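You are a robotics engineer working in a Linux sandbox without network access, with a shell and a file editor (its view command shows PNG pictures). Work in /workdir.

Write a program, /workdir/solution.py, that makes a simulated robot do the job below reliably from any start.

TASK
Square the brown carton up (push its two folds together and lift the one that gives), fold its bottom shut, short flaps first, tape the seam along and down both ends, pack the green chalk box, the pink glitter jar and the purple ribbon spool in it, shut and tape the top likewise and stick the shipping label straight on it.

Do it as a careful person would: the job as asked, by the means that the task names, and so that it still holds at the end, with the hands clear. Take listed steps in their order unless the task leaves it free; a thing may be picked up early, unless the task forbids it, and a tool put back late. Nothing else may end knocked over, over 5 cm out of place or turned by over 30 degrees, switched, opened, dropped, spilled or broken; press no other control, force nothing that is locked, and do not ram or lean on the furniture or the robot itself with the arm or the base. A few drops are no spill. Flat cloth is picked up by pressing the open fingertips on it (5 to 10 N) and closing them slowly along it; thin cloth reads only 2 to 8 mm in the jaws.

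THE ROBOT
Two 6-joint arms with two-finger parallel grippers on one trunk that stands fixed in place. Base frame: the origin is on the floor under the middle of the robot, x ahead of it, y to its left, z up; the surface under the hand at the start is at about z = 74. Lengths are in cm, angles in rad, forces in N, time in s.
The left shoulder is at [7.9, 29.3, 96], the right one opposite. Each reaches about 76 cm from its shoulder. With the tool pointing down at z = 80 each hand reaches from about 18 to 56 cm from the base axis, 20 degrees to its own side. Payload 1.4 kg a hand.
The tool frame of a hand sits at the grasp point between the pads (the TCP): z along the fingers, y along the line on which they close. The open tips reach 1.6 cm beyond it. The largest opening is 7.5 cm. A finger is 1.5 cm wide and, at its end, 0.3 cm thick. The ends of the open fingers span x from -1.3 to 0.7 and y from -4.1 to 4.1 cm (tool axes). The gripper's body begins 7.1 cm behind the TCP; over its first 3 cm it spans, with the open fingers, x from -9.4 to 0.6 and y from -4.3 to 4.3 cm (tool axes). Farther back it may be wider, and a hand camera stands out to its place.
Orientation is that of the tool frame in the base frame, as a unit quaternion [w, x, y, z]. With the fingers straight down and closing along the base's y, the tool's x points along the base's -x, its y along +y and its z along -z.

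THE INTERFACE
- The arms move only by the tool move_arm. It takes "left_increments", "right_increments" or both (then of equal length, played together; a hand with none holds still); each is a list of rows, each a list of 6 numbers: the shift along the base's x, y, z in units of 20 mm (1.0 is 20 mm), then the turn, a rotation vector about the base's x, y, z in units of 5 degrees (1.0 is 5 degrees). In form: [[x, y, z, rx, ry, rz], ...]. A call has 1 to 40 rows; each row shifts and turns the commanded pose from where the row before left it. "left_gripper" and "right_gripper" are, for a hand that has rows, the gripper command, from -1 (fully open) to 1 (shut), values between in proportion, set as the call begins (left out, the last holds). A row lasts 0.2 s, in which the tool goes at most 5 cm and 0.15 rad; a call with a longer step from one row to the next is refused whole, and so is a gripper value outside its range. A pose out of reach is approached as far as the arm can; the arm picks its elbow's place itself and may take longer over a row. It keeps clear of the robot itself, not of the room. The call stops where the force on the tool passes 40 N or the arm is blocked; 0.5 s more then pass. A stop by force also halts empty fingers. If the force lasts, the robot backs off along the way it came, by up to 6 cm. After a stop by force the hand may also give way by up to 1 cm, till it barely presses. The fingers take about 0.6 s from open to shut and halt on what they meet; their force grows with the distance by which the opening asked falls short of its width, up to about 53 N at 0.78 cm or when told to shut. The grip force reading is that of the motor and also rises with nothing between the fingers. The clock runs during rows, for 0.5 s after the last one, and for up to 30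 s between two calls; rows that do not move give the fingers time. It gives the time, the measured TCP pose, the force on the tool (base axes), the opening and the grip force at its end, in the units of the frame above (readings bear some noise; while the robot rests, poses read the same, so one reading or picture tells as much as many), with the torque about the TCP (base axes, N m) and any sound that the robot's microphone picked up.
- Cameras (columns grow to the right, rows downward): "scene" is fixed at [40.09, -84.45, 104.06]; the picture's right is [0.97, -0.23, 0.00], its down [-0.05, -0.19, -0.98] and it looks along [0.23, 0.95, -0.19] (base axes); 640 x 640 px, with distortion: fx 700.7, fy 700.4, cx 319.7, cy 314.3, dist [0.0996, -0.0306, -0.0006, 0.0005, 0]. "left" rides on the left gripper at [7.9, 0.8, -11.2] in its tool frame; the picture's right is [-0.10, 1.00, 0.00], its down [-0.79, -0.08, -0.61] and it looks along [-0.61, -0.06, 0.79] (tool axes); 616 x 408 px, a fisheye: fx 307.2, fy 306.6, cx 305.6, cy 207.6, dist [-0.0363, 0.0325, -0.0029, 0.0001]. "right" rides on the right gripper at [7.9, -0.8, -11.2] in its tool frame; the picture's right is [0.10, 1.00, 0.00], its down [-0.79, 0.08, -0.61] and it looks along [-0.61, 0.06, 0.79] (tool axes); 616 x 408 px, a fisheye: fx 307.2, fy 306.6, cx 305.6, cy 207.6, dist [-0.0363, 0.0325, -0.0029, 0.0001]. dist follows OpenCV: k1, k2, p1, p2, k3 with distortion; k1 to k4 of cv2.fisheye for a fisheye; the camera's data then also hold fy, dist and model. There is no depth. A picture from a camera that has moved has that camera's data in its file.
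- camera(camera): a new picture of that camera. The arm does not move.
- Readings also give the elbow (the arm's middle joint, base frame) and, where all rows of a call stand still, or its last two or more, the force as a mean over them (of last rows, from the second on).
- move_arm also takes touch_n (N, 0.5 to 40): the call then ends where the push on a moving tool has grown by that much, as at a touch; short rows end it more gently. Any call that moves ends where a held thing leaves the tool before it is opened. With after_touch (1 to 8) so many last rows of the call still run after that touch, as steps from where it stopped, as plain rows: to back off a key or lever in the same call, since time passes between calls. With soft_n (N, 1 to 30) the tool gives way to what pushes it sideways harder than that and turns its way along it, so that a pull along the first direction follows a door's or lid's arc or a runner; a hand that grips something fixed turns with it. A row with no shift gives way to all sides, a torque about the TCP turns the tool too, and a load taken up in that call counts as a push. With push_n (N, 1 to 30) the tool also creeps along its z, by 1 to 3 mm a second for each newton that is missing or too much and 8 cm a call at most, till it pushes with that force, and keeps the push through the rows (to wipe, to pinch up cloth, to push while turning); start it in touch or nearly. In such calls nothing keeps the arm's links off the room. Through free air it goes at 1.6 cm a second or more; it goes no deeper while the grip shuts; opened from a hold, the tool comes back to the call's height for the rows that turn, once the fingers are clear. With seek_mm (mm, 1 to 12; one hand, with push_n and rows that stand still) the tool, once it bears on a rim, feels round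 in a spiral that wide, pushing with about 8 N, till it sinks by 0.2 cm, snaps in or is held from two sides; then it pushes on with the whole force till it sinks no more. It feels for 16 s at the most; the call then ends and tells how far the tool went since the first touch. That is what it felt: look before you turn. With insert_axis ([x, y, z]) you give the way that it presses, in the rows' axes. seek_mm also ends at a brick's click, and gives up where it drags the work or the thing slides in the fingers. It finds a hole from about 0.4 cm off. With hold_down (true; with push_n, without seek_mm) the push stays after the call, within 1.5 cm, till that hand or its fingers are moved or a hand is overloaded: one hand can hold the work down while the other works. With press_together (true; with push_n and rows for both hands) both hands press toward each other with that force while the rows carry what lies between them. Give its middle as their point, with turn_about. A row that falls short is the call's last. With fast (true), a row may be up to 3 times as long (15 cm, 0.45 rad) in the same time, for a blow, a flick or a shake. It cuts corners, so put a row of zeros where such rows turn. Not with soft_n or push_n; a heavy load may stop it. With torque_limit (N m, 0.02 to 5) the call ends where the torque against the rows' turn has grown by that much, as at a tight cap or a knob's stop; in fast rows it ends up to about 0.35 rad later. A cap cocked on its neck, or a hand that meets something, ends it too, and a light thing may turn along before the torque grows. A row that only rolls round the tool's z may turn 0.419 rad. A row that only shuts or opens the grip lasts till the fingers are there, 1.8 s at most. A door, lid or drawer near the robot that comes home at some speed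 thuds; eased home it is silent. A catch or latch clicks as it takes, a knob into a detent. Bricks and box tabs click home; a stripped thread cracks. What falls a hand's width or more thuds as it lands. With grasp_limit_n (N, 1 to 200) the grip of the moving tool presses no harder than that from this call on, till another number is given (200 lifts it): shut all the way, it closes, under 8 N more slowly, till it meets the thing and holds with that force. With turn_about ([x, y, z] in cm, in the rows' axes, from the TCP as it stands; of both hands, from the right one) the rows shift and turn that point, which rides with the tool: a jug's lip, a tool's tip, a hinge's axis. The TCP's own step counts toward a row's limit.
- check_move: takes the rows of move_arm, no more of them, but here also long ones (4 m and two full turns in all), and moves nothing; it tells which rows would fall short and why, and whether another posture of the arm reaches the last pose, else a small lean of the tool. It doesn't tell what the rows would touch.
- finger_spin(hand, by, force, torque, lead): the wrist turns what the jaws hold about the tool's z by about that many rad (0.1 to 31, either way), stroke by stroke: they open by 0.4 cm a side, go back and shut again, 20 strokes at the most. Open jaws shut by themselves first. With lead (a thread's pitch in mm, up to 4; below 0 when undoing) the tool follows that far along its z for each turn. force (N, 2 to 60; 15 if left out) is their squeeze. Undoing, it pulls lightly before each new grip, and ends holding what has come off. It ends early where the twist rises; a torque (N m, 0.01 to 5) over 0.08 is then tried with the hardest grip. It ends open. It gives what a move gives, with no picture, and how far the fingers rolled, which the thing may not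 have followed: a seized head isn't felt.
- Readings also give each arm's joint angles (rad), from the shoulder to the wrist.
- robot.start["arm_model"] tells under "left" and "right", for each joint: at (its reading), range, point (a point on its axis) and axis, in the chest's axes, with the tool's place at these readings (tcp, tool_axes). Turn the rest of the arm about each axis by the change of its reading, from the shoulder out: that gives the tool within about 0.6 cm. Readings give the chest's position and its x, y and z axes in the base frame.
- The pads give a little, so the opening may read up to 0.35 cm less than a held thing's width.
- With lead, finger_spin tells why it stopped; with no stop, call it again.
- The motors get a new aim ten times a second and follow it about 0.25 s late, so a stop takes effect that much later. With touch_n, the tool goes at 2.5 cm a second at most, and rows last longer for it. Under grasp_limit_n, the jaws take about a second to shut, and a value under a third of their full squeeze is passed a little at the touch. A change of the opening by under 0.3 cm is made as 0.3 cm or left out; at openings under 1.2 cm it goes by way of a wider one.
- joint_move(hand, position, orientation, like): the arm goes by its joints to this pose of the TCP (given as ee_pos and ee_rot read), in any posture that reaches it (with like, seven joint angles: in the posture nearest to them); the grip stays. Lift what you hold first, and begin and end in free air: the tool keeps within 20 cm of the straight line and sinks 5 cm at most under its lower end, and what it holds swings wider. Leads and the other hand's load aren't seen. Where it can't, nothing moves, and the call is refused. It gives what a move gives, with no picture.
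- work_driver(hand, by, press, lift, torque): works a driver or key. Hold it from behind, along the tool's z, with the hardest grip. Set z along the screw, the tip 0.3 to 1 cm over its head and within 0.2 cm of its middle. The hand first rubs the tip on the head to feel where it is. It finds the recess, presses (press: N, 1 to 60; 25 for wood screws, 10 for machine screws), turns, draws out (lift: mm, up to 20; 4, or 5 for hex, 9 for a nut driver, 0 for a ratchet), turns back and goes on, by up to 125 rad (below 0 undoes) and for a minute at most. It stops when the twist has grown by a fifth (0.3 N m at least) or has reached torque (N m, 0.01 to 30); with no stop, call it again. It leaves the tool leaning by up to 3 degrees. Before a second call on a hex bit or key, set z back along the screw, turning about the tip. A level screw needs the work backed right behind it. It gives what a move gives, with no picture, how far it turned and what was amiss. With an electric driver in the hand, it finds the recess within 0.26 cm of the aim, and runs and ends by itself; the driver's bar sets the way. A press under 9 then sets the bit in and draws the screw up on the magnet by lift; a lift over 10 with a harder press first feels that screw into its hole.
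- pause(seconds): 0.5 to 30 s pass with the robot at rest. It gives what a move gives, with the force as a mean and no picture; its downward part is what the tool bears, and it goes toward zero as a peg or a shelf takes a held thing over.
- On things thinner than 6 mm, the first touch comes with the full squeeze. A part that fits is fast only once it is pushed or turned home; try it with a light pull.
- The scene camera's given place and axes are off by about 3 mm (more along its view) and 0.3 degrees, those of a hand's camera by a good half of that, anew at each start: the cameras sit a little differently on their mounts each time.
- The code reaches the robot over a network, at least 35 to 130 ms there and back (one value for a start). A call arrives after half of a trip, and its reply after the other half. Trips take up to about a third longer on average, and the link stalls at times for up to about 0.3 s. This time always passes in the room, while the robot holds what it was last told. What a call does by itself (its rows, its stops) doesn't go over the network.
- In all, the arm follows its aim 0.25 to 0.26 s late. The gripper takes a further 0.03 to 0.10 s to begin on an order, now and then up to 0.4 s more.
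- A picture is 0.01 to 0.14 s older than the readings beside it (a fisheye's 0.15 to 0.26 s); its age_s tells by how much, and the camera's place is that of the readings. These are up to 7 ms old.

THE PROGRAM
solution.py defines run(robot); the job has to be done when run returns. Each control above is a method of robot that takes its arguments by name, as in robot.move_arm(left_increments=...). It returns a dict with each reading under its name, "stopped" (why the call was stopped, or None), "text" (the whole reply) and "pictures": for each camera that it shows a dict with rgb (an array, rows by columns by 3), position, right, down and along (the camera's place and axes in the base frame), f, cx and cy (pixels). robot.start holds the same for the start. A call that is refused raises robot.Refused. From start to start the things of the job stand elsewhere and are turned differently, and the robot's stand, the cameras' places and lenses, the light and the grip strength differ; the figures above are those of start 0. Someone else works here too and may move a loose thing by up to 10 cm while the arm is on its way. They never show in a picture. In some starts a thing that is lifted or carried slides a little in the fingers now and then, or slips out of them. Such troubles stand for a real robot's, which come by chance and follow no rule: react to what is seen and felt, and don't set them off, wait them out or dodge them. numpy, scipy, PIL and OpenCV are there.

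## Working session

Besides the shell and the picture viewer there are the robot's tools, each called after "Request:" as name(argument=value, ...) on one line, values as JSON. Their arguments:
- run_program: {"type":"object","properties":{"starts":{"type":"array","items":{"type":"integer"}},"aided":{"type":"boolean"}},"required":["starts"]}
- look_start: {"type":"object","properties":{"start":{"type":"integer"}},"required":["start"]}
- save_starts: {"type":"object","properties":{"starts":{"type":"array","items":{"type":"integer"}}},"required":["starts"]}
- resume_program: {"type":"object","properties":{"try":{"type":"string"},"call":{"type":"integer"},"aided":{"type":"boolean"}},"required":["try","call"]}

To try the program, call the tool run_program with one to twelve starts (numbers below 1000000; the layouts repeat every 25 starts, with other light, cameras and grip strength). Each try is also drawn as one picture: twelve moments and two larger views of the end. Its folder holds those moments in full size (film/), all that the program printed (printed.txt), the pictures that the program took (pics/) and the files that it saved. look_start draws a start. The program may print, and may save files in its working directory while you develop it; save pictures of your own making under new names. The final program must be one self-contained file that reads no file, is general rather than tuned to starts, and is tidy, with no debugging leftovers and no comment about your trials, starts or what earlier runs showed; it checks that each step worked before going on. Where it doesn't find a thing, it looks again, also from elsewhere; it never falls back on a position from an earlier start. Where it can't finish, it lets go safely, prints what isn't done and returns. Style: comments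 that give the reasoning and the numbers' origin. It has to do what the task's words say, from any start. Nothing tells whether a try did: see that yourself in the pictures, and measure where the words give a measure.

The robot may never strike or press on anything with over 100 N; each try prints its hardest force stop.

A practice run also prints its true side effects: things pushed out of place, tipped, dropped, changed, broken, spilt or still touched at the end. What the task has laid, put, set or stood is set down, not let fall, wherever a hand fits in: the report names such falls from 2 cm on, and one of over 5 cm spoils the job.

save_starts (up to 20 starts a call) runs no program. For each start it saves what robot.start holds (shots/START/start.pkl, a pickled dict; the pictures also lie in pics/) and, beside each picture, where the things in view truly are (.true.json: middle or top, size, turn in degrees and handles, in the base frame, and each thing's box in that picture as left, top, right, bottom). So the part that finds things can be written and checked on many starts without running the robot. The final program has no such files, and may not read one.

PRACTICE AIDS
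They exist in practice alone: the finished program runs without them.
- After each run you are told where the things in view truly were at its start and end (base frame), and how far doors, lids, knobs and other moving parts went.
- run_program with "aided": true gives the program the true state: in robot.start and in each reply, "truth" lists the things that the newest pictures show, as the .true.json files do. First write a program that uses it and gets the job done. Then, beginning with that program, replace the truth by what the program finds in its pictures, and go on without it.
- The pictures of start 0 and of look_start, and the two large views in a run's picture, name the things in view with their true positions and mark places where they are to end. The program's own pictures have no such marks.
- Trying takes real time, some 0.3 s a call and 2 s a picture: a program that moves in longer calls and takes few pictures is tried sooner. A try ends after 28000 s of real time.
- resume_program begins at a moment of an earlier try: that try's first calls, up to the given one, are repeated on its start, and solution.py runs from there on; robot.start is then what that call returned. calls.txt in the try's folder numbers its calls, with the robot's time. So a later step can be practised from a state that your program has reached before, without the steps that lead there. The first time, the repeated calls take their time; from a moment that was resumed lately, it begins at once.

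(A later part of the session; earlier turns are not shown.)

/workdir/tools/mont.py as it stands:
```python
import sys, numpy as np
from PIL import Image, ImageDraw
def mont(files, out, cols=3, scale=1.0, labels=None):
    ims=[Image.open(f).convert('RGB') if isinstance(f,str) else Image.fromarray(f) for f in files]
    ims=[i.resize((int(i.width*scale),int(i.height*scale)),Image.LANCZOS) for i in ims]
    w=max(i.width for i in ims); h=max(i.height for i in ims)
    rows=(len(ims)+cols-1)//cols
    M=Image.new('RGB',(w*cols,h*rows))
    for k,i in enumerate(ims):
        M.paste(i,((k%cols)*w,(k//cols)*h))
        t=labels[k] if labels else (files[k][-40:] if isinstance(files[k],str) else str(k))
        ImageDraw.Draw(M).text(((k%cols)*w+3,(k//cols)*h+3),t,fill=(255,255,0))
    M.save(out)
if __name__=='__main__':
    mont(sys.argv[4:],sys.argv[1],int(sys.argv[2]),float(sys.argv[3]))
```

```bash
cd /workdir; cat src/15_room.py src/35_carton.py
```

```text
# ---------------------------------------------------------------- keeping clear
# Arms are clouds of balls (x, y, z, radius), measured on pictures of one hand taken by the
# other; everything else is a block: a pose and half sizes.

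PALM_BALLS = np.array([(x, y, -7.4, 1.9) for x in (-0.8, -4.3, -7.8) for y in (-2.9, 0, 2.9)]
                      + [(-4.4, 0, z, 3.1) for z in (-10.5, -13.5, -16.5)]
                      + [(-7.5, 0, -10, 2.0), (1, 0, -12.5, 1), (3.5, 0, -12.5, 1), (6, 0, -12.5, 1), (8.7, 0, -12.2, 2.0)])
FINGER_BALLS = np.array([(0.2, 0.1, 1.1, 0.5), (-0.8, 0.1, 1.1, 0.5), (-0.1, 0.3, -0.3, 0.85), (-1.5, 0.3, -0.3, 0.85),
                         (-0.4, 0.7, -2.2, 1.2), (-2.6, 0.7, -2.2, 1.2), (-0.6, 1.2, -5, 1.5), (-3, 1.2, -4.7, 1.5),
                         (-5.6, 1.2, -5.3, 1.5), (-8.1, 1.2, -6, 1.5)])
# The slab that carries both arms, with the margin that the robot keeps from it, their turrets and the table.
FIXED = {"stand": (Pose((2, 0, 86.5)), vec(12.7, 42, 3.5)), "table": (Pose((60, 0, TABLE - 20)), vec(40, 99, 20)),
         **{side + " turret": (Pose((7, 30 * g, 95)), vec(7, 7, 7)) for side, g in SIDES.items()}}


def hand_balls(gap):
    finger = FINGER_BALLS + (0, gap / 2, 0, 0)
    return np.vstack([finger, finger * (1, -1, 1, 1), PALM_BALLS])


def placed(pose, balls):
    return np.column_stack([pose(balls[:, :3]), balls[:, 3]])


def arm_balls(side, q, hand):
    """The hand's balls (tool frame), placed, then 4 of the wrist, 6 of the forearm and 4 of the upper
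    arm. These are fitted to where check_move says that the arms would meet."""
    pose, (_, shoulder, elbow, wrist, hub, _), directions = chain(side, q)
    motor, end = hub + 6 * SIDES[side] * directions[4], wrist + 2 * unit(np.cross(wrist - elbow, directions[2]))
    links = np.vstack([motor, np.linspace(hub, wrist, 3), np.linspace(end, elbow, 7)[1:], np.linspace(elbow, shoulder, 6)[1:-1]])
    return np.vstack([placed(pose, hand), np.column_stack([links, [3.7, 3.8, 4.4, 5.2] + [3.8] * 10])])


def to_block(balls, pose, half):
    beyond = np.abs((balls[:, :3] - pose.p) @ pose.R) - half
    return (np.linalg.norm(np.maximum(beyond, 0), axis=1) + np.minimum(beyond.max(1), 0) - balls[:, 3]).min()


def to_balls(a, b):
    return (cdist(a[:, :3], b[:, :3]) - a[:, 3:] - b[:, 3]).min()


def from_trunk(balls):
    return min(to_block(balls, *block) for name, block in FIXED.items() if name != "table")


def clearances(rig, side, gap=None, ignore=()):
    """A function of the joint angles: the distances from that arm to the other and to each block."""
    def balls(side, gap):
        return np.vstack([hand_balls(max(rig.gap(side), gap or 0)), rig.arms[side].held])

    other = OTHER[side]
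    hand, there = balls(side, gap), arm_balls(other, inverse(other, rig.aim(other))[0], balls(other, 0))
    blocks = [block for name, block in {**FIXED, **rig.room}.items() if name not in ignore]
    if "other arm" in ignore:
        there = there[-1:]

    def distances(q):
        here = arm_balls(side, q, hand)
        # The wrist stays well ahead of the turret's axis and of the robot: else the posture flips.
        wrist = here[len(hand) + 1:len(hand) + 4, :2] - (6, 30 * SIDES[side])
        ahead = min((wrist @ (np.cos(q[0]), -SIDES[side] * np.sin(q[0]))).min() - 9, wrist[0, 0])
        arms = min(to_balls(here, there), to_balls(here[:len(hand)], here[-4:])) - 1
        return np.array([ahead, arms] + [to_block(here[:-4], *block) for block in blocks])

    return distances


def route(distances, first, last, raised, berth):
    """Joint angles to pass on a free way: straight, else over the top by way of the raised
    postures (one list for each end), else where two random trees meet."""
    # An end that is nearer to something than berth sets its own bound.
    least = np.minimum(berth, np.minimum(distances(first), distances(last)) - 0.2)

    def free(a, b):
        parts = np.linspace(0, 1, int(np.abs(b - a).max() / 0.05) + 2)[1:]
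        return all((distances(a + (b - a) * t) >= least).all() for t in np.r_[parts[::-4], parts])

    trees = [[[end]] + [[end, q] for q in ups if free(end, q)] for end, ups in zip((first, last), raised)]
    ways = sorted((a + b[::-1] for a in trees[0] for b in trees[1]), key=lambda way: np.abs(np.diff(way, axis=0)).sum())
    for way in ways:
        if all(free(a, b) for a, b in zip(way, way[1:])):
            return way[1:]
    random = np.random.default_rng(0)
    for k in range(2000):
        mine, others = trees[k % 2], trees[1 - k % 2]
        branch = mine[random.integers(len(mine))]
        q = branch[-1] + random.normal(0, (0.15, 0.2, 0.2, 0.25, 0.25, 0.25)) + 0.15 * (others[0][0] - branch[-1])
        q = np.clip(q, LOW + 0.12, HIGH - 0.12)
        if q[2] < FORE_BEND + 0.3 or not free(branch[-1], q):
            continue
        mine.append(branch + [q])
        near = min(others, key=lambda b: np.abs(b[-1] - q).max())
        if free(q, near[-1]):
            way = (mine[-1] + near[::-1])[::1 if k % 2 == 0 else -1]
            kept, i = [], 0
            while i < len(way) - 1:
                i = next(j for j in range(len(way) - 1, i, -1) if j == i + 1 or free(way[i], way[j]))
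                kept.append(way[i])
            return kept
    raise NoWay("found no free way for an arm")


def eased(rig, side, pose):
    """pose, leaning toward the shoulder as far as the wrist needs: high up it cannot point down."""
    across = np.cross(pose.p - (6, 30 * SIDES[side], 0), Z)
    leans = (pose.turned(rot(across, angle), pose.p) for angle in range(0, 60, 2))
    return next((lean for lean in leans if rig.margin(side, lean) > 0.08), pose)


def ease(rig, side, poses, gap=7.5, ignore=()):
    """How comfortably an arm takes all these poses: the least of its distance from things (cm)
    and its joints' margin (tenths of a rad)."""
    least = 10 * min(rig.margin(side, pose) for pose in poses)
    if least > 0:
        distances = clearances(rig, side, gap, ignore)
        least = min(least, *(distances(inverse(side, pose)[0]).min() for pose in poses))
    return least


def rise(rig, side, by, **options):
    rig.go(side, *[eased(rig, side, rig.aim(side) + h * Z) for h in np.linspace(0, by, int(by / 3) + 2)[1:]], **options)


def travel(rig, side, pose, gap=None, rest=0, speed=3.2):
    """Takes one hand to pose through free air."""
    def raised(pose):
        q = inverse(side, pose)[0]
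        ups = [inverse(side, pose + rise * Z) for rise in (4, 8, 14, 20)]
        return [up for up, margin in ups if margin > 0.1] + [q - (0, tilt, 0, 0, 0, 0) for tilt in (0.25, 0.5)]

    here = rig.aim(side)
    rig.arms[side].trim = np.zeros(6)  # it held for the last posture only
    # 2 cm covers the lag of the soft arms. If the robot finds that too near to itself, a wider way is taken.
    for berth in (2.0, 4.0, 6.0):
        path = [here]
        for q in route(clearances(rig, side, gap), inverse(side, here)[0], inverse(side, pose)[0], (raised(here), raised(pose)), berth):
            path += rig.swing(side, forward(side, q), speed=speed, start=path[-1])
        try:
            rig.play({side: path[1:]}, {side: gap}, rest=rest)
            return rig.catch_up(side)
        except Halted as why:
            if "would meet" not in str(why):
                raise
            reached = np.argmin([np.abs(inverse(side, step)[0] - rig.arms[side].read).max() for step in path])
            rig.play({side: path[:max(1, reached)][::-1]})
    raise NoWay("an arm would meet the robot")


def back_off(rig):
    """Ends all pushing and takes the hands out of touch; what they carry stays held."""
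    def try_step(side, pose):
        with suppress(Halted):
            if rig.margin(side, pose) > 0.03:
                rig.go(side, pose, speed=1)

    for arm in rig.arms.values():
        arm.aim, arm.push, arm.trim = arm.where(), NO_PUSH, np.zeros(6)
    with suppress(Halted):
        rig.play({side: [rig.aim(side)] * 2 for side in SIDES})
    for side, arm in rig.arms.items():
        if not arm.holds and clearances(rig, side)(arm.read)[2:].min() < 1.5:
            with suppress(Halted):
                rig.grip(side, rig.gap(side) + 3, grasp_limit_n=200)
            try_step(side, arm.aim + -3 * arm.aim.R[:, 2])
    for _, side in product(range(7), SIDES):
        if clearances(rig, side)(rig.arms[side].read)[1:].min() < 1.5:
            # Straight up, unless another way leads farther off the robot itself.
            from_robot = clearances(rig, side, ignore=("table", *rig.room))
            steps = [(eased(rig, side, rig.aim(side) + 3 * unit(way)), unit(way)[2]) for way in product((-1, 0, 1), (-1, 0, 1), (0, 1)) if any(way)]
            try_step(side, max(steps, key=lambda step: min(3, from_robot(inverse(side, step[0])[0])[1:].min()) + step[1])[0])


# ---------------------------------------------------------------- the squared carton
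# Its place is a frame on the table under its middle: x along the seams and toward the left
# arm, y toward the robot. Its working end faces up, or, while it lies, the robot.

HALF = vec(10.35, 7.33, 5.28)  # half of the shut carton's outer size
FLAP = 7.0
CREASE = 5.1  # from the middle to the long flaps' creases; the short ones' are 0.4 nearer
OPEN_HALF = CREASE + FLAP


class Carton:
    def __init__(self, place):
        self.place, self.lying, self.shear = place, True, 0.0
        self.flaps = np.zeros(4)  # at the working end: left, right, near, far; 0 is open, 90 shut
        self.taped, self.sealed = False, False  # whether that end is taped, and whether the other is
        self.labelled = False
        self.was = None  # the carton as it was before a move that has not been checked yet

    def expect(self, **state):
        """Notes what the move that now begins should make of it."""
        self.was = copy(self)
        vars(self).update(state)

    def middle(self):
        return self.place + Z * (HALF[1] * cosd(self.shear) if self.lying else HALF[2] if self.sealed else OPEN_HALF)

    def lid(self):
        """The frame level with the creases of the upper long flaps."""
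        return self.middle() + CREASE * Z

    def top(self):
        """The frame on the upper face of the shut flaps."""
        return self.middle() + HALF[2] * Z

    def parts(self):
        body = self.middle() @ Pose(R=rot(X, -90 * self.lying))
        along, across, sheets = 10.3 * X, 7.3 * vec(sind(self.shear), cosd(self.shear), 0), []
        for out, side, crease, angle in zip((along, -along, across, -across), (across, across, along, along),
                                            (4.7, 4.7, CREASE, CREASE), self.flaps):
            sheets.append([out + g * side + z * Z for g in (1, -1) for z in (CREASE, -CREASE)])
            for end, angle in ((1, angle), (-1, 90 * self.sealed)):
                flap = FLAP * (end * Z * cosd(angle) - unit(out) * sind(angle))
                sheets.append([out + g * (side - 0.65 * unit(side)) + end * crease * Z + t * flap for g in (1, -1) for t in (0, 1)])
        return [(body(sheet), "card") for sheet in sheets]

    def block(self):
        corners = self.place.inv()(np.vstack([sheet for sheet, _ in self.parts()]))
        return self.place @ Pose((corners.max(0) + corners.min(0)) / 2), np.ptp(corners, axis=0) / 2

    def fitted(self, views):
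        """A copy with place, shear and flaps corrected to the outline in the views, and how well it fits."""
        def model(x, y, yaw, shear):
            seen.place, seen.shear = flat(x, y, yaw), np.clip(shear, -15, 15)  # it springs back to within 10 degrees
            return seen.parts()

        def with_flap(k, angle):
            seen.flaps[k] = angle
            # A flap that is seen against card only keeps the angle it is meant to have.
            return sum(patch.evidence(seen.parts()) for patch in patches) - 3 * abs(angle - self.flaps[k])

        seen, patches = copy(self), patches_of(views, self.middle().p, 25)
        seen.flaps, seen.was = self.flaps.copy(), None
        (x, y, yaw), before = numbers_of(self.place), self.place
        numbers, _ = fit(patches, model, [(x, y, yaw, self.shear)], vec(3, 3, 10, 8))
        for _ in range(2):
            # On a long way the fit may lose its heading, and the carton may leave the patches.
            if not alike(flat(*numbers[:3]), before, 3, 15):
                before = seen.place = flat(*numbers[:3])
                patches = patches_of(views, seen.middle().p, 25)
                numbers, _ = fit(patches, model, [(*numbers[:2], yaw + turn, self.shear) for turn in range(-60, 61, 30)], vec(3, 3, 10, 8))
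        if not self.lying:
            numbers[2] = 100 + wrap(numbers[2] - 100, 180)  # standing, it looks the same from both sides
        model(*numbers)
        # The short flaps stay shut under a creased long one, and all of them under the tape.
        for k in range(4 if self.taped else 2 * (self.flaps[2:].max() > 20), 4):
            seen.flaps[k] = max(range(-20, 101, 5), key=lambda angle: with_flap(k, angle))
        numbers, quality = fit(patches, model, [numbers], vec(0.7, 0.7, 3, 3))
        model(*numbers)
        return seen, quality


def see_carton(rig, carton):
    """Measures the carton from the fixed camera and from each free hand; returns the pictures.
    Its last move may have failed, so it is also tried as it was before."""
    rig.room["carton"] = carton.block()
    hands = [outlooks(rig, side, carton.middle().p, (37, 45), (35, 55), ["carton"]) for side in SIDES if not rig.arms[side].holds]
    views = []
    for _ in range(3):
        views = [view for hand in hands for view in islice(hand, 1)] + [rig.look("scene")] + views[:len(hands)]
        for view in views if "gun" in rig.room else ():  # its roll has the card's hue
            view.hide([placed(rig.things["gun"], GUN_BALLS)])
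        seen, quality = max((guess.fitted(views) for guess in (carton, carton.was) if guess), key=lambda found: found[1])
        compare(rig, seen, quality, views)  # DEV
        # A true fit agrees in 80 % of the pixels or more. A false one needs all the shear it may have, or the brown floor.
        if quality > 0.75 and abs(seen.shear) < 14 and on_table(rig, seen.place.p[None]) > 0:
            vars(carton).update(vars(seen))
            rig.room["carton"] = carton.block()
            return views
    raise Trouble("the carton does not look as it should")


def confirm(rig, carton):
    """With the hands about to touch it: makes sure that nobody has moved the carton meanwhile."""
    seen, patches = copy(carton), patches_of([rig.look("scene")], carton.middle().p, 25)

    def model(x, y, yaw):
        seen.place = flat(x, y, yaw)
        return seen.parts()

    if patches:
        numbers, quality = fit(patches, model, [numbers_of(carton.place)], vec(3, 3, 10))
        note("  confirm", numbers - numbers_of(carton.place), quality, agreement(patches, carton.parts()))  # DEV
        if quality > agreement(patches, carton.parts()) + 0.16:
            raise Trouble("the carton has been moved")
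```

```bash
cd /workdir; cat src/38_square.py; cat tools/dry.py; cat tools/dryrun.py; cat tools/exp_all.py; cat build.py
```

```text
# ---------------------------------------------------------------- squaring

def measure_flat(rig):
    """The flat carton's place, to a millimetre or two, from its outline in both hands' pictures."""
    carton = rig.things["flat carton"]
    views = [view for side in SIDES for view in islice(outlooks(rig, side, carton.p, (32, 40, 48), through=["flat carton"]), 1)]
    if not recognise(rig, views + [rig.look("scene")], "flat carton"):
        find(rig, "flat carton", "right")
    carton = rig.things["flat carton"]
    matches = [(view, match) for view in views if (match := match_flat(view, carton))]
    if matches:
        def misses(numbers):
            return np.concatenate([((view.project(flat(*numbers)(points)) - pixels) * normals).sum(1) for view, (points, pixels, normals) in matches])

        put(rig, "flat carton", flat(*least_squares(misses, numbers_of(carton)).x))
    showflat(rig, len(matches))  # DEV
    return rig.things["flat carton"]


def confirm_flat(rig):
    carton = rig.things["flat carton"]
    if not alike(refine([rig.look("scene")], "flat carton", [carton])[0], carton, 2.5, 8):
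        raise Trouble("the flat carton has been moved")


def sliding_way(now, goal):
    """The flat carton is first shifted, then turned on the spot."""
    shifted = Pose(goal.p, now.R)
    return [a.toward(b, t) for a, b in ((now, shifted), (shifted, goal)) for t in (0.25, 0.5, 0.75, 1)]


def drag_flat(rig, goal):
    """Presses fingertips on the flat carton, where they grip better than the table does, and slides
    it toward goal. One hand shifts it; it takes two, far apart, to turn it, by 40 degrees at a time."""
    now = rig.things["flat carton"]
    if np.linalg.norm(goal.p - now.p) > 4:
        goal, spots = Pose(goal.p, now.R), [{"right": vec(x, y, 0.6)} for x, y in ((0, 0), (7, 0), (-7, 0), (0, 6), (0, -6))]
    else:
        goal = Pose(goal.p, rot(Z, np.clip(heading(now.R.T @ goal.R[:, 0]), -40, 40)) @ now.R)
        spots = [{side: vec(g * x, g * y, 0.6) for side, g in SIDES.items()}
                 for x, y in product((-14, -8, 8, 14), (-9, 0, 9)) if (now.R @ (x, y, 0))[1] > 7]
    way = [now.toward(goal, t) for t in np.linspace(0, 1, 5)]

    def grips_at(side, spot):
        """The eight easiest ways to touch a spot: their ease, the grip, and the arm's balls along the way."""
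        borne = on_table(rig, np.array([pose(spot) for pose in way])) / 2  # beyond the table's edge the carton would tip
        grips = [(min(1.2, borne, ease(rig, side, [pose @ grip for pose in way[::2]], 0, ("flat carton", "table"))) - lean / 100, grip)
                 for lean in (0, 15, 30, 45) for grip in (tip_at(spot, aslant(bearing, lean)) for bearing in range(0, 360, 30))]
        return [(score, grip, [arm_balls(side, inverse(side, pose @ grip)[0], hand_balls(0)) for pose in way[::2]])
                for score, grip in sorted(grips, key=lambda option: -option[0])[:8]]

    def merit(hands):
        scores, grips, balls = zip(*hands)
        lever = np.linalg.norm(grips[0](TIP)[:2])
        if len(hands) == 1:
            return scores[0] - 0.02 * lever
        return min(*scores, min(map(to_balls, *balls)) - 1.5) + 0.06 * lever

    for side in SIDES:
        park(rig, side)
    hands = max((hands for option in spots for hands in product(*(grips_at(*spot) for spot in option.items()))), key=merit)
    grips = {side: grip for side, (_, grip, _) in zip(spots[0], hands)}

    def move(poses, up=0.0, speed=1.0, **options):
        paths = {side: rig.line(side, *[pose @ grip + up * Z for pose in poses], speed=speed, spin=0.06) for side, grip in grips.items()}
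        count = max(map(len, paths.values()))
        rig.play({side: [path[k * len(path) // count] for k in range(count)] for side, path in paths.items()}, **options)

    for side, grip in grips.items():
        travel(rig, side, eased(rig, side, now @ grip + 4 * Z), gap=0)
    confirm_flat(rig)
    move([now], speed=0.7)
    move([now] * 3, pushes=dict.fromkeys(grips, -4.5 * Z))
    put(rig, "flat carton", goal)
    move(way[1:], rest=2)
    # The soft arms end about 1 cm short, which is made up for.
    goal += -np.mean([rig.lag(side) for side in grips], 0).clip(-1.5, 1.5) * (1, 1, 0)
    move([goal], rest=2)
    move([goal] * 2, pushes=dict.fromkeys(grips, NO_PUSH))
    move([goal], 4)


FOLD = 17.35  # from the flat carton's middle to the middle of a fingertip that touches a fold
SQUARED = 8.3  # from there to the squared carton's: 6.8 by its sizes, and the left hand gives way by the rest


def fold_tool(side, x, z):
    """Fingertips at a fold, in the flat carton's frame: the hand slants away from the carton, one
    finger above the other, so that the raised fold lodges between their tips."""
    g = SIDES[side]
    return tip_at(vec(x, 0, z), rot(Z, 10 * g) @ axes(vec(-g, 0, -1), x=Y))


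def rising_fold(angle, x=-FOLD, z=0.0):
    """The right hand where the raised fold is when the short walls (14 cm) stand at that angle."""
    return fold_tool("right", x + 14 * (1 - cosd(angle)), z + 14 * sind(angle))


def square_up(rig):
    """The left hand backs the low fold; the right pushes the other toward it and lifts it. Returns
    the carton as it should then lie."""
    flat_carton = rig.things["flat carton"]
    u = flat_carton.R[:, 0]

    def both(x, z, **options):
        rig.play({side: rig.line(side, flat_carton @ fold_tool(side, x[side], z[side]), speed=0.4) for side in SIDES}, **options)

    def tips():
        return {side: flat_carton.inv()(rig.where(side)(TIP)) for side in SIDES}

    def arc(first, last, force, sink, backed=True):
        angles = np.linspace(first, last, int(abs(last - first) / 4) + 2)[1:]
        path = [flat_carton @ rising_fold(a, x["right"] + (a > 90), floor["right"] - sink) for a in angles]
        rig.play({"right": path, "left": [rig.aim("left")]}, pushes={"right": force, "left": backed * (-(force @ u) * u - 2 * Z)})
        st(rig, f"arc {last}"); angles_(rig)  # DEV

    x = {side: g * (FOLD + 0.9) for side, g in SIDES.items()}
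    for side, gap in (("left", 0), ("right", 0.7)):
        travel(rig, side, flat_carton @ fold_tool(side, x[side], 3.5), gap=gap)
    both(x, dict.fromkeys(SIDES, 2.0))
    rig.settle(*SIDES)
    confirm_flat(rig)
    # The table gives the tips' true height. The right one then slides the carton against the left,
    # just clear of the table: pressed on it, it would jam, and any higher ride up onto the card.
    z = dict.fromkeys(SIDES, -0.8)
    both(x, z, pushes={"left": -2 * Z})
    floor = {side: tip[2] for side, tip in tips().items()}
    st(rig, "table"); note(tips())  # DEV
    z["right"] = floor["right"] + 0.1
    both(x, z, rest=1)
    x["right"] = tips()["left"][0] - 2 * FOLD + 0.4
    both(x, z, rest=1)
    st(rig, "touch"); note(tips())  # DEV
    if any(tip[2] > floor[side] + 0.4 for side, tip in tips().items()):
        raise Trouble("a fingertip rides on the carton")
    z["right"] = floor["right"] - 0.5
    both(x, z, rest=1)
    touching = tips()
    # The folds give from about 12 N on, and need 10 N till the walls stand at 40 degrees.
    rig.play({side: [rig.aim(side)] * 5 for side in SIDES}, pushes={"left": -16 * u - 3 * Z, "right": 15 * u - Z}, rest=2)
    st(rig, "push"); note(tips())  # DEV
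    x = {side: tip[0] for side, tip in touching.items()}
    for first, last, force in ((0, 10, 16), (10, 22, 15), (22, 40, 10), (40, 60, 4), (60, 90, 2)):
        arc(first, last, force * unit(u * (20 + 14 * cosd(last)) - Z * 14 * sind(last)), 0.5 + min(1, last / 60))
        if np.linalg.norm(rig.lag("right")) > 4.5:
            raise Trouble("the carton did not open")
    # Creases spring back by two fifths, so the walls are bent on to 135 degrees and held there.
    # For that the right fingers straddle the fold and press down, and the left hand makes way.
    rig.go("right", flat_carton @ rising_fold(90, x["right"] + 1, floor["right"] + 0.3), gap=3.5, speed=0.5, rest=1)
    arc(90, 91, u - 8 * Z, 0.9)
    arc(91, 102, u - 10 * Z, 0.9)
    rig.go("left", rig.aim("left") + (4 * u + Z), push=NO_PUSH)
    rig.go("left", rig.aim("left") + (4 * u + 9 * Z))
    arc(102, 124, -7 * Z, 0.9, backed=False)
    rig.robot.pause(seconds=30)
    arc(124, 85, NO_PUSH, 0.9, backed=False)
    rig.shift("right", 4 * Z - 4 * u)
    del rig.room["flat carton"]
    return Carton(flat_carton @ Pose(SQUARED * X))
exec(open('/workdir/tools/dev.py').read())
class Fake:
    n=0; truth={}; ever={}
    def pause(s,**k): return {}
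def _dry_send(self,told,gaps=None,**o):
    for s in told:
        a=self.arms[s]; a.read=a.joints(a.aim)[0]
        if gaps and gaps.get(s) is not None: self.reply[s+'_finger_gap']=max(gaps[s],GRIPGAP.get(s,0))
    self.robot.n+=1; ROWS[0]+=len(told[s])
GRIPGAP={}; ROWS=[0]
Rig.send=_dry_send
def _dry_play(self,paths,gaps=None,*a,**o):
    out=''
    for s,P in paths.items():
        m=min(self.arms[s].joints(p)[1] for p in P); d=clearances(self,s,(gaps or {}).get(s))
        D=np.min([d(inverse(s,p)[0]) for p in P[::2]+P[-1:]],0); names=['ahead','arm']+list({**FIXED,**self.room})
        bad=[f'{n}={v:.1f}' for n,v in zip(names,D) if v<DRY_MIN[0] and n not in DRY_IGNORE]
        if m<DRY_MIN[1] or bad: out+=f' {s[0]} m={m:.2f} '+' '.join(bad)
        F=np.asarray((o.get('pushes') or (a and a[0]) or {}).get(s,self.arms[s].push),float); q=inverse(s,P[-1])[0]; e=(self.arms[s].load(q,F)/STIFFNESS)[:4]
        if np.abs(e).max()>0.105: out+=f' {s[0]} e={np.round(e,2).tolist()}'
    if out:
        import inspect; f=[x for x in inspect.stack()[1:7] if x.function not in('go','shift','grip','travel','_dry_play','rise')][0]
        print(f'  dry#{self.robot.n} {f.function}:{f.lineno}',out)
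    return _play(self,paths,gaps,*a,**o)
DRY_MIN=[0.5,0.03]; DRY_IGNORE={'table'}
Rig.play=_dry_play
def _folder(run): return sorted(glob.glob(f'/workdir/runs/{run}*'),key=len)[0]
def dry_job(ck):
    run,name=ck.split(':'); n,o=pickle.load(open(_folder(run)+f'/ckpt_{name}.pkl','rb')); job,OFFSET[:],ever=_rich(o)
    upgrade(job); job.rig.robot=Fake(); job.rig.sounds=''; job.rig.robot.ever=ever; return job
def old_rig(ck):
    run,name=ck.split(':'); n,o=pickle.load(open(_folder(run)+f'/ckpt_{name}.pkl','rb')); rig,S=_rich(o)
    rig.robot=Fake(); rig.things={}; rig.scene_error=Pose()
    for a in rig.arms.values(): a.holds=None
    return rig
def st(*a,**k): pass
note0=note
def note(*a):
    if not (a and (isinstance(a[0],dict) or str(a[0]).startswith("#"))): note0(*a)
true_box=lambda rig: Pose()
showerr=showpivots=showbox=checkpoint=dump_views=showgun=showitem=showlabel=showflat=angles_=compare=st
def surveyed(k,run='066'):
    rig=old_rig(f'{run}_start{k}:raw'); V,M=load_views(f'/workdir/runs/{run}_start{k}/survey.pkl',rig.arms); f=f'/tmp/cal2_{run}_{k}.pkl'
    if os.path.exists(f):
        errs,poses,c,rig.scene_error=_rich(pickle.load(open(f,'rb')))
        for a,e in zip(rig.arms.values(),errs): a.error=e
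        for v,p in zip(V,poses): v.pose=p
        put(rig,'flat carton',c)
    else:
        assert calibrated(rig,M['carton'],V); pickle.dump(_plain(([a.error for a in rig.arms.values()],[v.pose for v in V],rig.things['flat carton'],rig.scene_error)),open(f,'wb'))
    return rig,V,M['truth']
TRUE={**NAMES,'gun':'blue tape gun','feeder':'shipping label'}
def true_pose(T,n):
    if n=='flat carton': return true_flat(T)
    t=T.get(TRUE.get(n))
    if t is None: return None
    p=flat(*t['centre'][:2],t['yaw']+90*(n=='feeder'))
    return p@Pose((14.15,-5.05,0)) if n=='gun' else p
def topdown(rig,swept=None,marks=(),S=5,zmax=90):
    im=np.full((80*S,150*S,3),255,np.uint8); px=lambda p:(int((60-p[1])*S),int((90-p[0])*S))
    if swept is not None:
        for b in sorted(swept,key=lambda b:-(b[2]-b[3])):
            h=b[2]-b[3]-TABLE
            if h<zmax-TABLE: c=int(np.clip(120+h*9,120,245)); cv2.circle(im,px(b),max(1,int(b[3]*S)),(255,c,c),-1)
    for n,(p,h) in {**rig.room,'table':(rig.things['table'],vec(*TABLE_HALF,0))}.items():
        cv2.polylines(im,[cv2.convexHull(np.array([px(q) for q in p(cuboid(-h,h))],np.int32))],True,(0,0,0),1); cv2.putText(im,n[:5],px(p.p),0,0.4,(0,0,160))
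    for p,c in marks: cv2.circle(im,px(p),2,c,-1)
    for g in (1,-1): cv2.circle(im,px((6,30*g)),7*S,(0,0,0))
    for x in range(20,90,10): cv2.putText(im,str(x),px((x,60)),0,0.35,(0,120,0))
    for y in range(-80,60,10): cv2.putText(im,str(y),px((11,y)),0,0.35,(0,120,0))
    return im
def truth_of(k):
    import json; T={}
    for f in glob.glob(f'/workdir/shots/{k}/pics/*.true.json'):
        d=json.load(open(f)); T.update({t['name'].replace('brown carton ',''):t for t in (d if isinstance(d,list) else next(v for v in d.values() if isinstance(v,list)))})
    return T
Rig.catch_up=lambda s,side: None
exec(open('/workdir/tools/dry.py').read())
import time,traceback
def close_in(rig, side, name, choose, gap, hover=6.0):
    before=rig.things[name]; grip=choose(before)
    travel(rig, side, eased(rig, side, before @ grip + hover * Z), gap=gap, rest=2)
    rig.go(side,eased(rig,side,before@grip+2.5*Z),eased(rig,side,before@grip))
    if name=='gun': print('   gun grip',f1(grip.p),'%.0f'%np.degrees(np.arcsin(grip.R[0,2])),'eased by %.0f'%np.degrees(np.linalg.norm(log(rig.aim(side).R@(before@grip).R.T))))
    GRIPGAP[side]=ITEMS[name][1] if name in ITEMS else 2.2 if name=='gun' else 0
    return grip
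measure_grip=lambda rig: WORK_GRIP
def check_tape(*a): pass
def label_at(*a): return Pose()
def find(rig,name,side): return rig.things[name]
def measure_flat(rig): return rig.things['flat carton']
def confirm_flat(*a): pass
confirm=confirm_flat
def see_carton(rig,carton,sides=SIDES):
    rig.room['carton']=carton.block()
    for s in sides:
        V=vantages(rig,s,carton.middle().p,(37,45),(35,55),['carton'])
        if not V: print('   no vantage',s); continue
        travel(rig,s,min(V,key=lambda o:np.abs(o[0]-rig.arms[s].read).sum())[2])
    return []
Rig.look=lambda self,name: None
_lag=Rig.lag
_send0=Rig.send
def _s(self,*a,**k):
    _send0(self,*a,**k); self.sounds+='rip'+'snap'*('lay' not in [f.name for f in traceback.extract_stack()])
Rig.send=_s
DRY_IGNORE|={'gun','flat carton','carton',*ITEMS}
last=int(os.environ.get('LAST',3))
for k in sys.argv[1:]:
    t=time.time(); print('==',k); ROWS[0]=0; GRIPGAP.clear()
    if ':' in k: job=dry_job(k); rig=job.rig; first=int(k.split(':')[1])
    else: rig=_rich(pickle.load(open(f'/tmp/stock_{k}.pkl','rb'))); rig.robot=Fake(); rig.sounds=''; job=Job(rig); job.gun_home=rig.things['gun']; upgrade(job); first=1
    try:
        for i in range(first,last):
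            if last>3: print('--',STEPS[i][0],ROWS[0])
            STEPS[i][1](job)
    except Trouble as e: print('TROUBLE',e,[f.name for f in traceback.extract_tb(e.__traceback__)])
    print('time %.0f'%(time.time()-t),'rows',ROWS[0])
def experiment(robot):
    job=Job(Rig(Counted(robot))); steps(job,0,12)
#!/usr/bin/env python3
"""build.py [exp file] [run folder:checkpoint name]  -> solution.py (dev build)"""
import sys,glob,base64,pickle,os
os.chdir('/workdir')
exp=sys.argv[1] if len(sys.argv)>1 else 'exp.py'
s=''.join(open(f).read() for f in sorted(glob.glob('src/[0-9]*.py')))+open('src/dev.py').read()
ck='None'
if len(sys.argv)>2:
    run,name=sys.argv[2].split(':'); d=sorted(glob.glob(f'runs/{run}*'),key=len)[0]; raw=open(f'{d}/ckpt_{name}.pkl','rb').read()
    ck=repr(base64.b64encode(raw).decode()); print('resume',os.path.basename(d),'call',pickle.loads(raw)[0])
s+=f'CKPT={ck}\n'+open(exp).read()
compile(s,'solution.py','exec'); open('solution.py','w').write(s)
```

```bash
cd /workdir; cat src/dev.py; tail -30 runs/098_start121/log.txt | cut -c1-220; tail -30 runs/098_start104/log.txt | cut -c1-220
```

```text
# ======================= development hooks (not in the final program)
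import pickle, base64, time, traceback, resource
_T = [time.process_time()]
np.set_printoptions(precision=1, suppress=True, linewidth=200)
_log = open('log.txt', 'w')
def note(*a): print(*[round(float(x), 2) if isinstance(x, (float, np.floating)) else x for x in a], file=_log, flush=True)
f1 = lambda v: ' '.join('%.1f' % x for x in v)
f0 = lambda v: '(' + ' '.join('%d' % round(x) for x in v) + ')'
class Counted:
    def __init__(s, robot, n=0): s.r = robot; s.n = n; s.start = robot.start; s.Refused = robot.Refused; s.truth = {}; s.ever = {}; s.see(robot.start)
    def see(s, r):
        if r.get('truth'):
            s.truth = {t['name'].replace('brown carton ', ''): t for t in r['truth']}; s.ever.update(s.truth)
    def __getattr__(s, k):
        f = getattr(s.r, k)
        def g(**kw):
            dt = time.process_time() - _T[0]
            if dt > 12: note('  CPU', s.n, dt, 'MB', resource.getrusage(0).ru_maxrss // 1000)
            r = f(**kw); s.n += 1; s.see(r); _T[0] = time.process_time(); return r
        return g
_send = Rig.send
def _send2(self, told, gaps=None, **o):
    try: _send(self, told, gaps, **o)
    except Halted as e: note('  STOP', self.robot.n, str(e)[:140]); raise
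    finally:
        for s in told:
            e = (inverse(s, self.arms[s].told)[0] - self.arms[s].read)[:4]
            if np.abs(e).max() > 0.125: note('  ERR', self.robot.n, s, np.round(e, 3).tolist(), [f.name for f in traceback.extract_stack() if f.name not in ('play','_play2','_send2','send','go')][-1])
        snd = [str(v) for k, v in self.reply.items() if 'sound' in k or 'hear' in k]
        if snd and set(snd[0].split(', ')) - {'rip', 'snap'}: note('  SOUND', self.robot.n, snd)
Rig.send = _send2
_play = Rig.play
def _play2(self, paths, *a, **o):
    for s, P in paths.items():
        q, m = min((self.arms[s].joints(p) for p in P), key=lambda x: x[1])
        if m < 0.01: note('  !! margin', self.robot.n, s, m, q)
    return _play(self, paths, *a, **o)
Rig.play = _play2
def st(rig, tag='', *sides):
    for s in sides or SIDES:
        w = rig.where(s)
        note(f'#{rig.robot.n} {tag} {s[0]} tip', f1(w(TIP)), 'lag', f1(rig.lag(s)), f0(np.degrees(log(w.R @ rig.aim(s).R.T))), 'F', f0(rig.reply[s + '_wrist_force']), 'g', rig.gap(s))
def flapstr(T):
    g = lambda n: '%d' % round(T[n]['now']) if n in T else '-'
    wall = next((T[n]['now'] if n != 'back wall' else 180 - T[n]['now'] for n in ('left wall', 'right wall', 'back wall') if n in T), None)
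    return f'wall {wall} B ' + ','.join(g(f'{n} bottom flap') for n in ('left', 'right', 'front', 'back')) + ' T ' + ','.join(g(f'{n} top flap') for n in ('left', 'right', 'front', 'back'))
def angles_(rig): note('     ', flapstr(rig.robot.truth))
def checkpoint(name, job):
    rig = job.rig; robot, reply = rig.robot, rig.reply; rig.robot = None; rig.reply = {k: v for k, v in reply.items() if k != 'pictures'}
    pickle.dump((robot.n, _plain((job, OFFSET.copy(), robot.ever))), open(f'ckpt_{name}.pkl', 'wb')); rig.robot, rig.reply = robot, reply
    note('CKPT', name, robot.n, reply['clock'])
def _plain(o):
    if type(o).__module__ not in ('builtins', 'numpy') and hasattr(o, '__dict__'): return ('__obj__', type(o).__name__, _plain(o.__dict__))
    if isinstance(o, dict): return {k: _plain(v) for k, v in o.items()}
    if isinstance(o, (list, tuple)): return type(o)(_plain(v) for v in o)
    return o
def _rich(o):
    if isinstance(o, tuple) and len(o) == 3 and isinstance(o[0], str) and o[0] == '__obj__':
        x = object.__new__(globals()[o[1]]); x.__dict__.update(_rich(o[2])); return x
    if isinstance(o, dict): return {k: _rich(v) for k, v in o.items()}
    if isinstance(o, (list, tuple)): return type(o)(_rich(v) for v in o)
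    return o
def upgrade(job):
    if not hasattr(job.rig,'homes'): job.rig.homes={'gun':job.gun_home}
    for a in job.rig.arms.values(): a.sure=getattr(a,'sure',True)
    put(job.rig,'feeder',job.rig.things['feeder'])
    if job.carton: job.carton.labelled=getattr(job.carton,'labelled',False)
def restore(robot):
    n, o = pickle.loads(base64.b64decode(CKPT)); job, OFFSET[:], ever = _rich(o)
    upgrade(job); job.rig.sounds = ''; job.rig.robot = Counted(robot, n); job.rig.robot.ever = {**ever, **job.rig.robot.ever}
    return job
def true_flat(T):
    if 'back wall' not in T: return None
    t = T['back wall']; u = unit(vec(*t['centre'][:2], 0) - vec(*t['pivot'][:2], 0))
    return flat(*(vec(*t['pivot']) + 17 * u)[:2], heading(u))
def showflat(rig, tag=''):
    t = true_flat(rig.robot.ever)
    if t: note(f'  #{rig.robot.n} flat', numbers_of(rig.things['flat carton']), 'err', numbers_of((t + OFFSET).inv() @ rig.things['flat carton']), tag)
def dump_views(path, views, **more):
    pickle.dump(([{**{k: _plain(x) for k, x in v.__dict__.items() if k not in ('arm','tints','light','chroma')}, 'side': v.arm and v.arm.side} for v in views], _plain(more)), open(path, 'wb'))
def load_views(path, arms=None):
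    L, more = pickle.load(open(path, 'rb')); out = []
    for d in L:
        v = object.__new__(View); v.__dict__.update(_rich(d)); v.arm = v.side and (arms[v.side] if arms else Arm(v.side)); v.tints = {}; g = v.grey; v.balance(g); out.append(v)
    return out, _rich(more)
PIV={'front bottom flap':(0,-7.15,-5.1),'back bottom flap':(0,7.15,-5.1),'front top flap':(0,-7.15,5.1),'back top flap':(0,7.15,5.1),
     'right bottom flap':(-10.17,0,-4.7),'left bottom flap':(10.17,0,-4.7),'right top flap':(-10.17,0,4.7),'left top flap':(10.17,0,4.7)}
OFFSET=vec(0,0,0)
def true_box(rig):
    T=rig.robot.truth; k=[n for n in PIV if n in T]; A=[PIV[n] for n in k]; B=[T[n]['pivot'] for n in k]
    for n,p in (('brown carton',(0,-7.15,0)),('back wall',(0,7.15,0)),('right wall',(-10.17,0,0)),('left wall',(10.17,0,0))):
        if n in T: A.append(p); B.append(T[n]['centre'])
    A,B=np.array(A,float),np.array(B,float)
    if len(A)<3 or np.linalg.svd(A-A.mean(0))[1][1]<1: return Pose()
    wall = next((T[n]['now'] if n != 'back wall' else 180 - T[n]['now'] for n in ('left wall', 'right wall', 'back wall') if n in T), 90)
    A=np.column_stack([A[:,0]+A[:,1]*cosd(wall)*-1,A[:,1]*sind(wall),A[:,2]])
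    R=Rotation.align_vectors(B-B.mean(0),A-A.mean(0))[0].as_matrix()
    return Pose(B.mean(0)-R@A.mean(0)+OFFSET,R)
def showbox(rig,tag=''):
    if not rig.robot.truth: return
    b=true_box(rig); note(f'  #{rig.robot.n} {tag} box',f1(b.p),'yaw %.0f'%heading(b.R[:,0]),'z',f0(b.R[:,2]*10),flapstr(rig.robot.truth))
def showpivots(rig,pose):
    if not rig.robot.truth: return
    b=true_box(rig); T={'left':vec(-1.3,-2.3,1.6),'right':vec(0.7,-2.3,1.6)}
    note(f'  #{rig.robot.n} z %.1f'%pose.p[2],'box',f1(pose.inv()(b.p)),'yaw %.0f'%wrap(heading(b.R[:,0])-heading(pose.R[:,0]),180),'tilt %.0f'%heading((pose.R.T@b.R[:,2])[[2,1]]),
         *[f'{s[0]} in box {f1(b.inv()(rig.where(s)(T[s])))} lag {f1(pose.R.T@rig.lag(s,T[s]))}' for s in SIDES])
def compare(rig,carton,quality,views):
    b=true_box(rig); m=carton.middle()
    note(f'  #{rig.robot.n} SEE',f1(numbers_of(carton.place)),'LS'[not carton.lying],'sh %.0f'%carton.shear,f0(carton.flaps),'q %.2f'%quality,
         *(('| err',f1(m.inv()(b.p)),'%.0f'%wrap(heading(b.R[:,0])-heading(m.R[:,0]),180),flapstr(rig.robot.truth)) if rig.robot.truth else ()))
    dump_views(f'see_{rig.robot.n}.pkl',views,carton=carton,truth=rig.robot.truth)
NAMES={'chalk box':'green chalk box','glitter jar':'pink glitter jar','ribbon spool':'purple ribbon spool'}
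def showitem(rig,name,side='left'):
    t=rig.robot.truth.get(NAMES[name])
    if t: note('   ',name,'in box',f1(true_box(rig).inv()(vec(*t['centre'])+OFFSET)+5.2*Z),'tilt',t.get('tilt'),'in hand',f1(rig.where(side).inv()(vec(*t['centre'])+OFFSET)))
def showerr(rig,name,now):
    t=rig.robot.truth.get({**NAMES,'gun':'blue tape gun'}[name])
    if t and now is not None:
        c=now((-14.15,5.05,0)) if name=='gun' else now.p
        note('      err',f1((rig.where('right' if name=='gun' else 'left').R.T@((c-vec(*t['centre'])-OFFSET)*(1,1,0)))[:2]),'yaw %.1f'%wrap(heading(now.R[:,0])-t['yaw'],180) if name in SHAPES else '')
def showgun(rig,grip):
    t=rig.robot.truth.get('blue tape gun')
    if t: g=rig.where('right')@grip.inv(); note('    gun centre off',f1(g.inv()(vec(*t['centre'])+OFFSET)-(-14.15,5.05,2.9)),'yaw',t['yaw'],'tilt',t['tilt'])
def showlabel(rig,L):
    t=rig.robot.truth.get('shipping label')
    if t: note(f'  #{rig.robot.n}','label',f1(L.inv()(vec(*t['centre'])+OFFSET)),'yaw',wrap(t['yaw']+90-heading(L.R[:,0]),180),t['tilt'],t['foot_top_z'])
def trouble_note(e):
    note('TROUBLE', str(e)[:150], [f'{f.name}:{f.line[:40]}' for f in traceback.extract_tb(e.__traceback__)[2:] if f.name not in ('play','_play2','_send2','send','go')])
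def step_note(job, what):
    k = [w for w, _ in STEPS].index(what)
    if k == 0 and true_flat(job.rig.robot.ever):
        OFFSET[:] = job.rig.things['flat carton'].p - true_flat(job.rig.robot.ever).p; note('offset', OFFSET)
    checkpoint(str(k + 1), job); note('=====', k + 1, STEPS[k + 1][0] if k < 11 else 'END')
def steps(job, first, last): work(job, STEPS[first:last])
def run(robot):
    try: experiment(robot)
    except Exception as e: note('CRASH', repr(e)[:150]); trouble_note(e)
#126 arc 60 l tip 46.0 11.2 74.4 lag 1.2 -0.3 1.2 (-2 -2 0) F (-1 3 4) g 0.0
#126 arc 60 r tip 41.5 -15.3 86.5 lag 0.1 0.5 1.4 (3 0 1) F (-3 -6 5) g 0.61
      wall 62.4 B 0,-,0,0 T 0,-,0,0
#127 arc 90 l tip 46.0 11.2 74.4 lag 1.2 -0.3 1.2 (-2 -2 0) F (-1 2 6) g 0.0
#127 arc 90 r tip 42.5 -8.2 88.2 lag 0.2 0.7 1.2 (2 -1 1) F (-3 -3 3) g 0.61
      wall 94.0 B 0,-,0,0 T 0,-,0,0
#129 arc 91 l tip 46.0 11.2 74.3 lag 1.2 -0.3 1.1 (-2 -2 0) F (-2 1 4) g 0.0
#129 arc 91 r tip 42.2 -7.6 87.3 lag -0.2 0.0 -0.3 (-1 0 0) F (0 -1 9) g 3.54
      wall 100.2 B 0,-,0,0 T 0,-,0,0
#130 arc 102 l tip 46.0 11.2 74.3 lag 1.2 -0.3 1.1 (-2 -2 0) F (-1 1 5) g 0.0
#130 arc 102 r tip 42.0 -4.6 86.6 lag -0.7 0.3 -0.7 (-1 1 1) F (-4 -2 8) g 3.55
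      wall 113.0 B 0,-,0,0 T 0,-,0,0
#133 arc 124 l tip 45.9 19.7 82.9 lag 0.0 0.3 -0.3 (0 0 0) F (-6 0 -2) g 0.0
#133 arc 124 r tip 42.1 -1.6 82.9 lag -1.3 -1.5 -2.3 (-4 3 -1) F (-3 -4 4) g 3.52
      wall 135.0 B 0,-,0,0 T 0,-,0,0
#135 arc 85 l tip 46.1 19.9 83.2 lag 0.3 0.5 -0.0 (0 -1 0) F (-1 0 -2) g 0.0
#135 arc 85 r tip 41.9 -9.9 87.6 lag -0.2 0.2 0.0 (0 0 0) F (-2 1 -1) g 3.5
      wall 92.4 B 0,-,0,0 T 0,-,0,0
  #141 SEE 43.9 2.6 77.1 L sh -1 (0 10 10 -5) q 0.93 | err 0.0 0.0 0.0 0 wall 92.3 B 0,0,0,0 T 0,0,0,0
CKPT 3 141 290.2
===== 3 stand it up
TROUBLE no hand can stand the carton up ['stand_up:raise Trouble("no hand can stand the car']
  #149 SEE 43.8 2.4 78.2 L sh -1 (5 10 10 -5) q 0.91 | err 0.3 -0.0 0.0 -1 wall 92.3 B 0,0,0,0 T 0,0,0,0
TROUBLE no hand can stand the carton up ['stand_up:raise Trouble("no hand can stand the car']
  #157 SEE 43.8 2.4 77.6 L sh -2 (5 10 10 -5) q 0.91 | err 0.2 -0.0 0.1 -0 wall 92.3 B 0,0,0,0 T 0,0,-,0
TROUBLE no hand can stand the carton up ['stand_up:raise Trouble("no hand can stand the car']
  #165 SEE 43.8 2.4 77.2 L sh -2 (5 10 10 -5) q 0.91 | err 0.2 -0.0 0.1 0 wall 92.3 B 0,0,0,0 T 0,0,-,0
TROUBLE no hand can stand the carton up ['stand_up:raise Trouble("no hand can stand the car']
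CKPT 12 168 343.8
===== 12 END
  catch up 329 left False [-0.2 -0.5 -0.1] [-1.3  0.4 -0.3]
  #336 SEE 39.8 -21.5 133.4 L sh -1 (0 0 5 0) q 0.94 | err 0.5 -0.5 0.0 2 wall 89.8 B 90,90,90,- T 0,0,1,1
  STOP 337 row 20 (row 20: the arm would meet the robot's body; short by 1.1 cm and 0.105 rad)
  STOP 339 row 22 (row 22: the arm would meet the robot's body; short by 0.5 cm and 0.07 rad)
  STOP 341 row 13 (row 13: the arm would meet the robot's body; short by 0.8 cm and 0.035 rad)
TROUBLE an arm would meet the robot ['quarter_turn:travel(rig, side, first @ pivot_grip(sid', 'travel:raise Trouble("an arm would meet the rob']
  catch up 344 left False [-0.2 -0.1 -0.5] [0.2 0.5 0.5]
  #351 SEE 39.8 -21.5 133.3 L sh -1 (0 0 5 0) q 0.94 | err 0.6 -0.5 0.0 2 wall 89.8 B 90,90,90,- T 0,0,1,1
  STOP 352 row 20 (row 20: the arm would meet the robot's body; short by 1.0 cm and 0.087 rad)
  STOP 354 row 16 (row 16: the arm would meet the robot's body; short by 1.0 cm and 0.052 rad)
  STOP 356 row 17 (row 17: the arm would meet the robot's body; short by 1.7 cm and 0.087 rad)
TROUBLE an arm would meet the robot ['quarter_turn:travel(rig, side, first @ pivot_grip(sid', 'travel:raise Trouble("an arm would meet the rob']
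  #365 SEE 39.8 -21.4 134.4 L sh -1 (0 0 10 0) q 0.94 | err 0.4 -0.5 0.0 1 wall 89.8 B 90,90,90,- T 0,0,1,1
  STOP 366 row 20 (row 20: the arm would meet the robot's body; short by 1.3 cm and 0.122 rad)
  STOP 368 row 15 (row 15: the arm would meet the robot's body; short by 0.7 cm and 0.035 rad)
  STOP 370 row 20 (row 20: the arm would meet the robot's body; short by 1.0 cm and 0.105 rad)
TROUBLE an arm would meet the robot ['quarter_turn:travel(rig, side, first @ pivot_grip(sid', 'travel:raise Trouble("an arm would meet the rob']
  sees gun [ 56.6 -69.1  10.6] 0.75 2
  hover 380 gun [0.2 0.3 1.3] 0.82
      err -1.6 -0.1 yaw 1.9
  hover 386 gun [0.6 0.2 0.4] 0.78
      err -2.1 -0.0 yaw 2.3
#387 gun r tip 35.4 -70.1 75.2 lag -0.0 -0.2 0.3 (0 0 0) F (-3 5 2) g 2.18
    gun centre off -1.6 0.3 -0.3 yaw 10.0 tilt 1
    gun centre off -0.9 -0.1 -0.9 yaw 10.0 tilt 6
      err -0.0 1.3 yaw 2.0
      err -0.0 1.3 yaw 2.0
  sees gun [ 64.1 -52.3  10.8] 0.73 2
CKPT 12 401 866.7
===== 12 END
```

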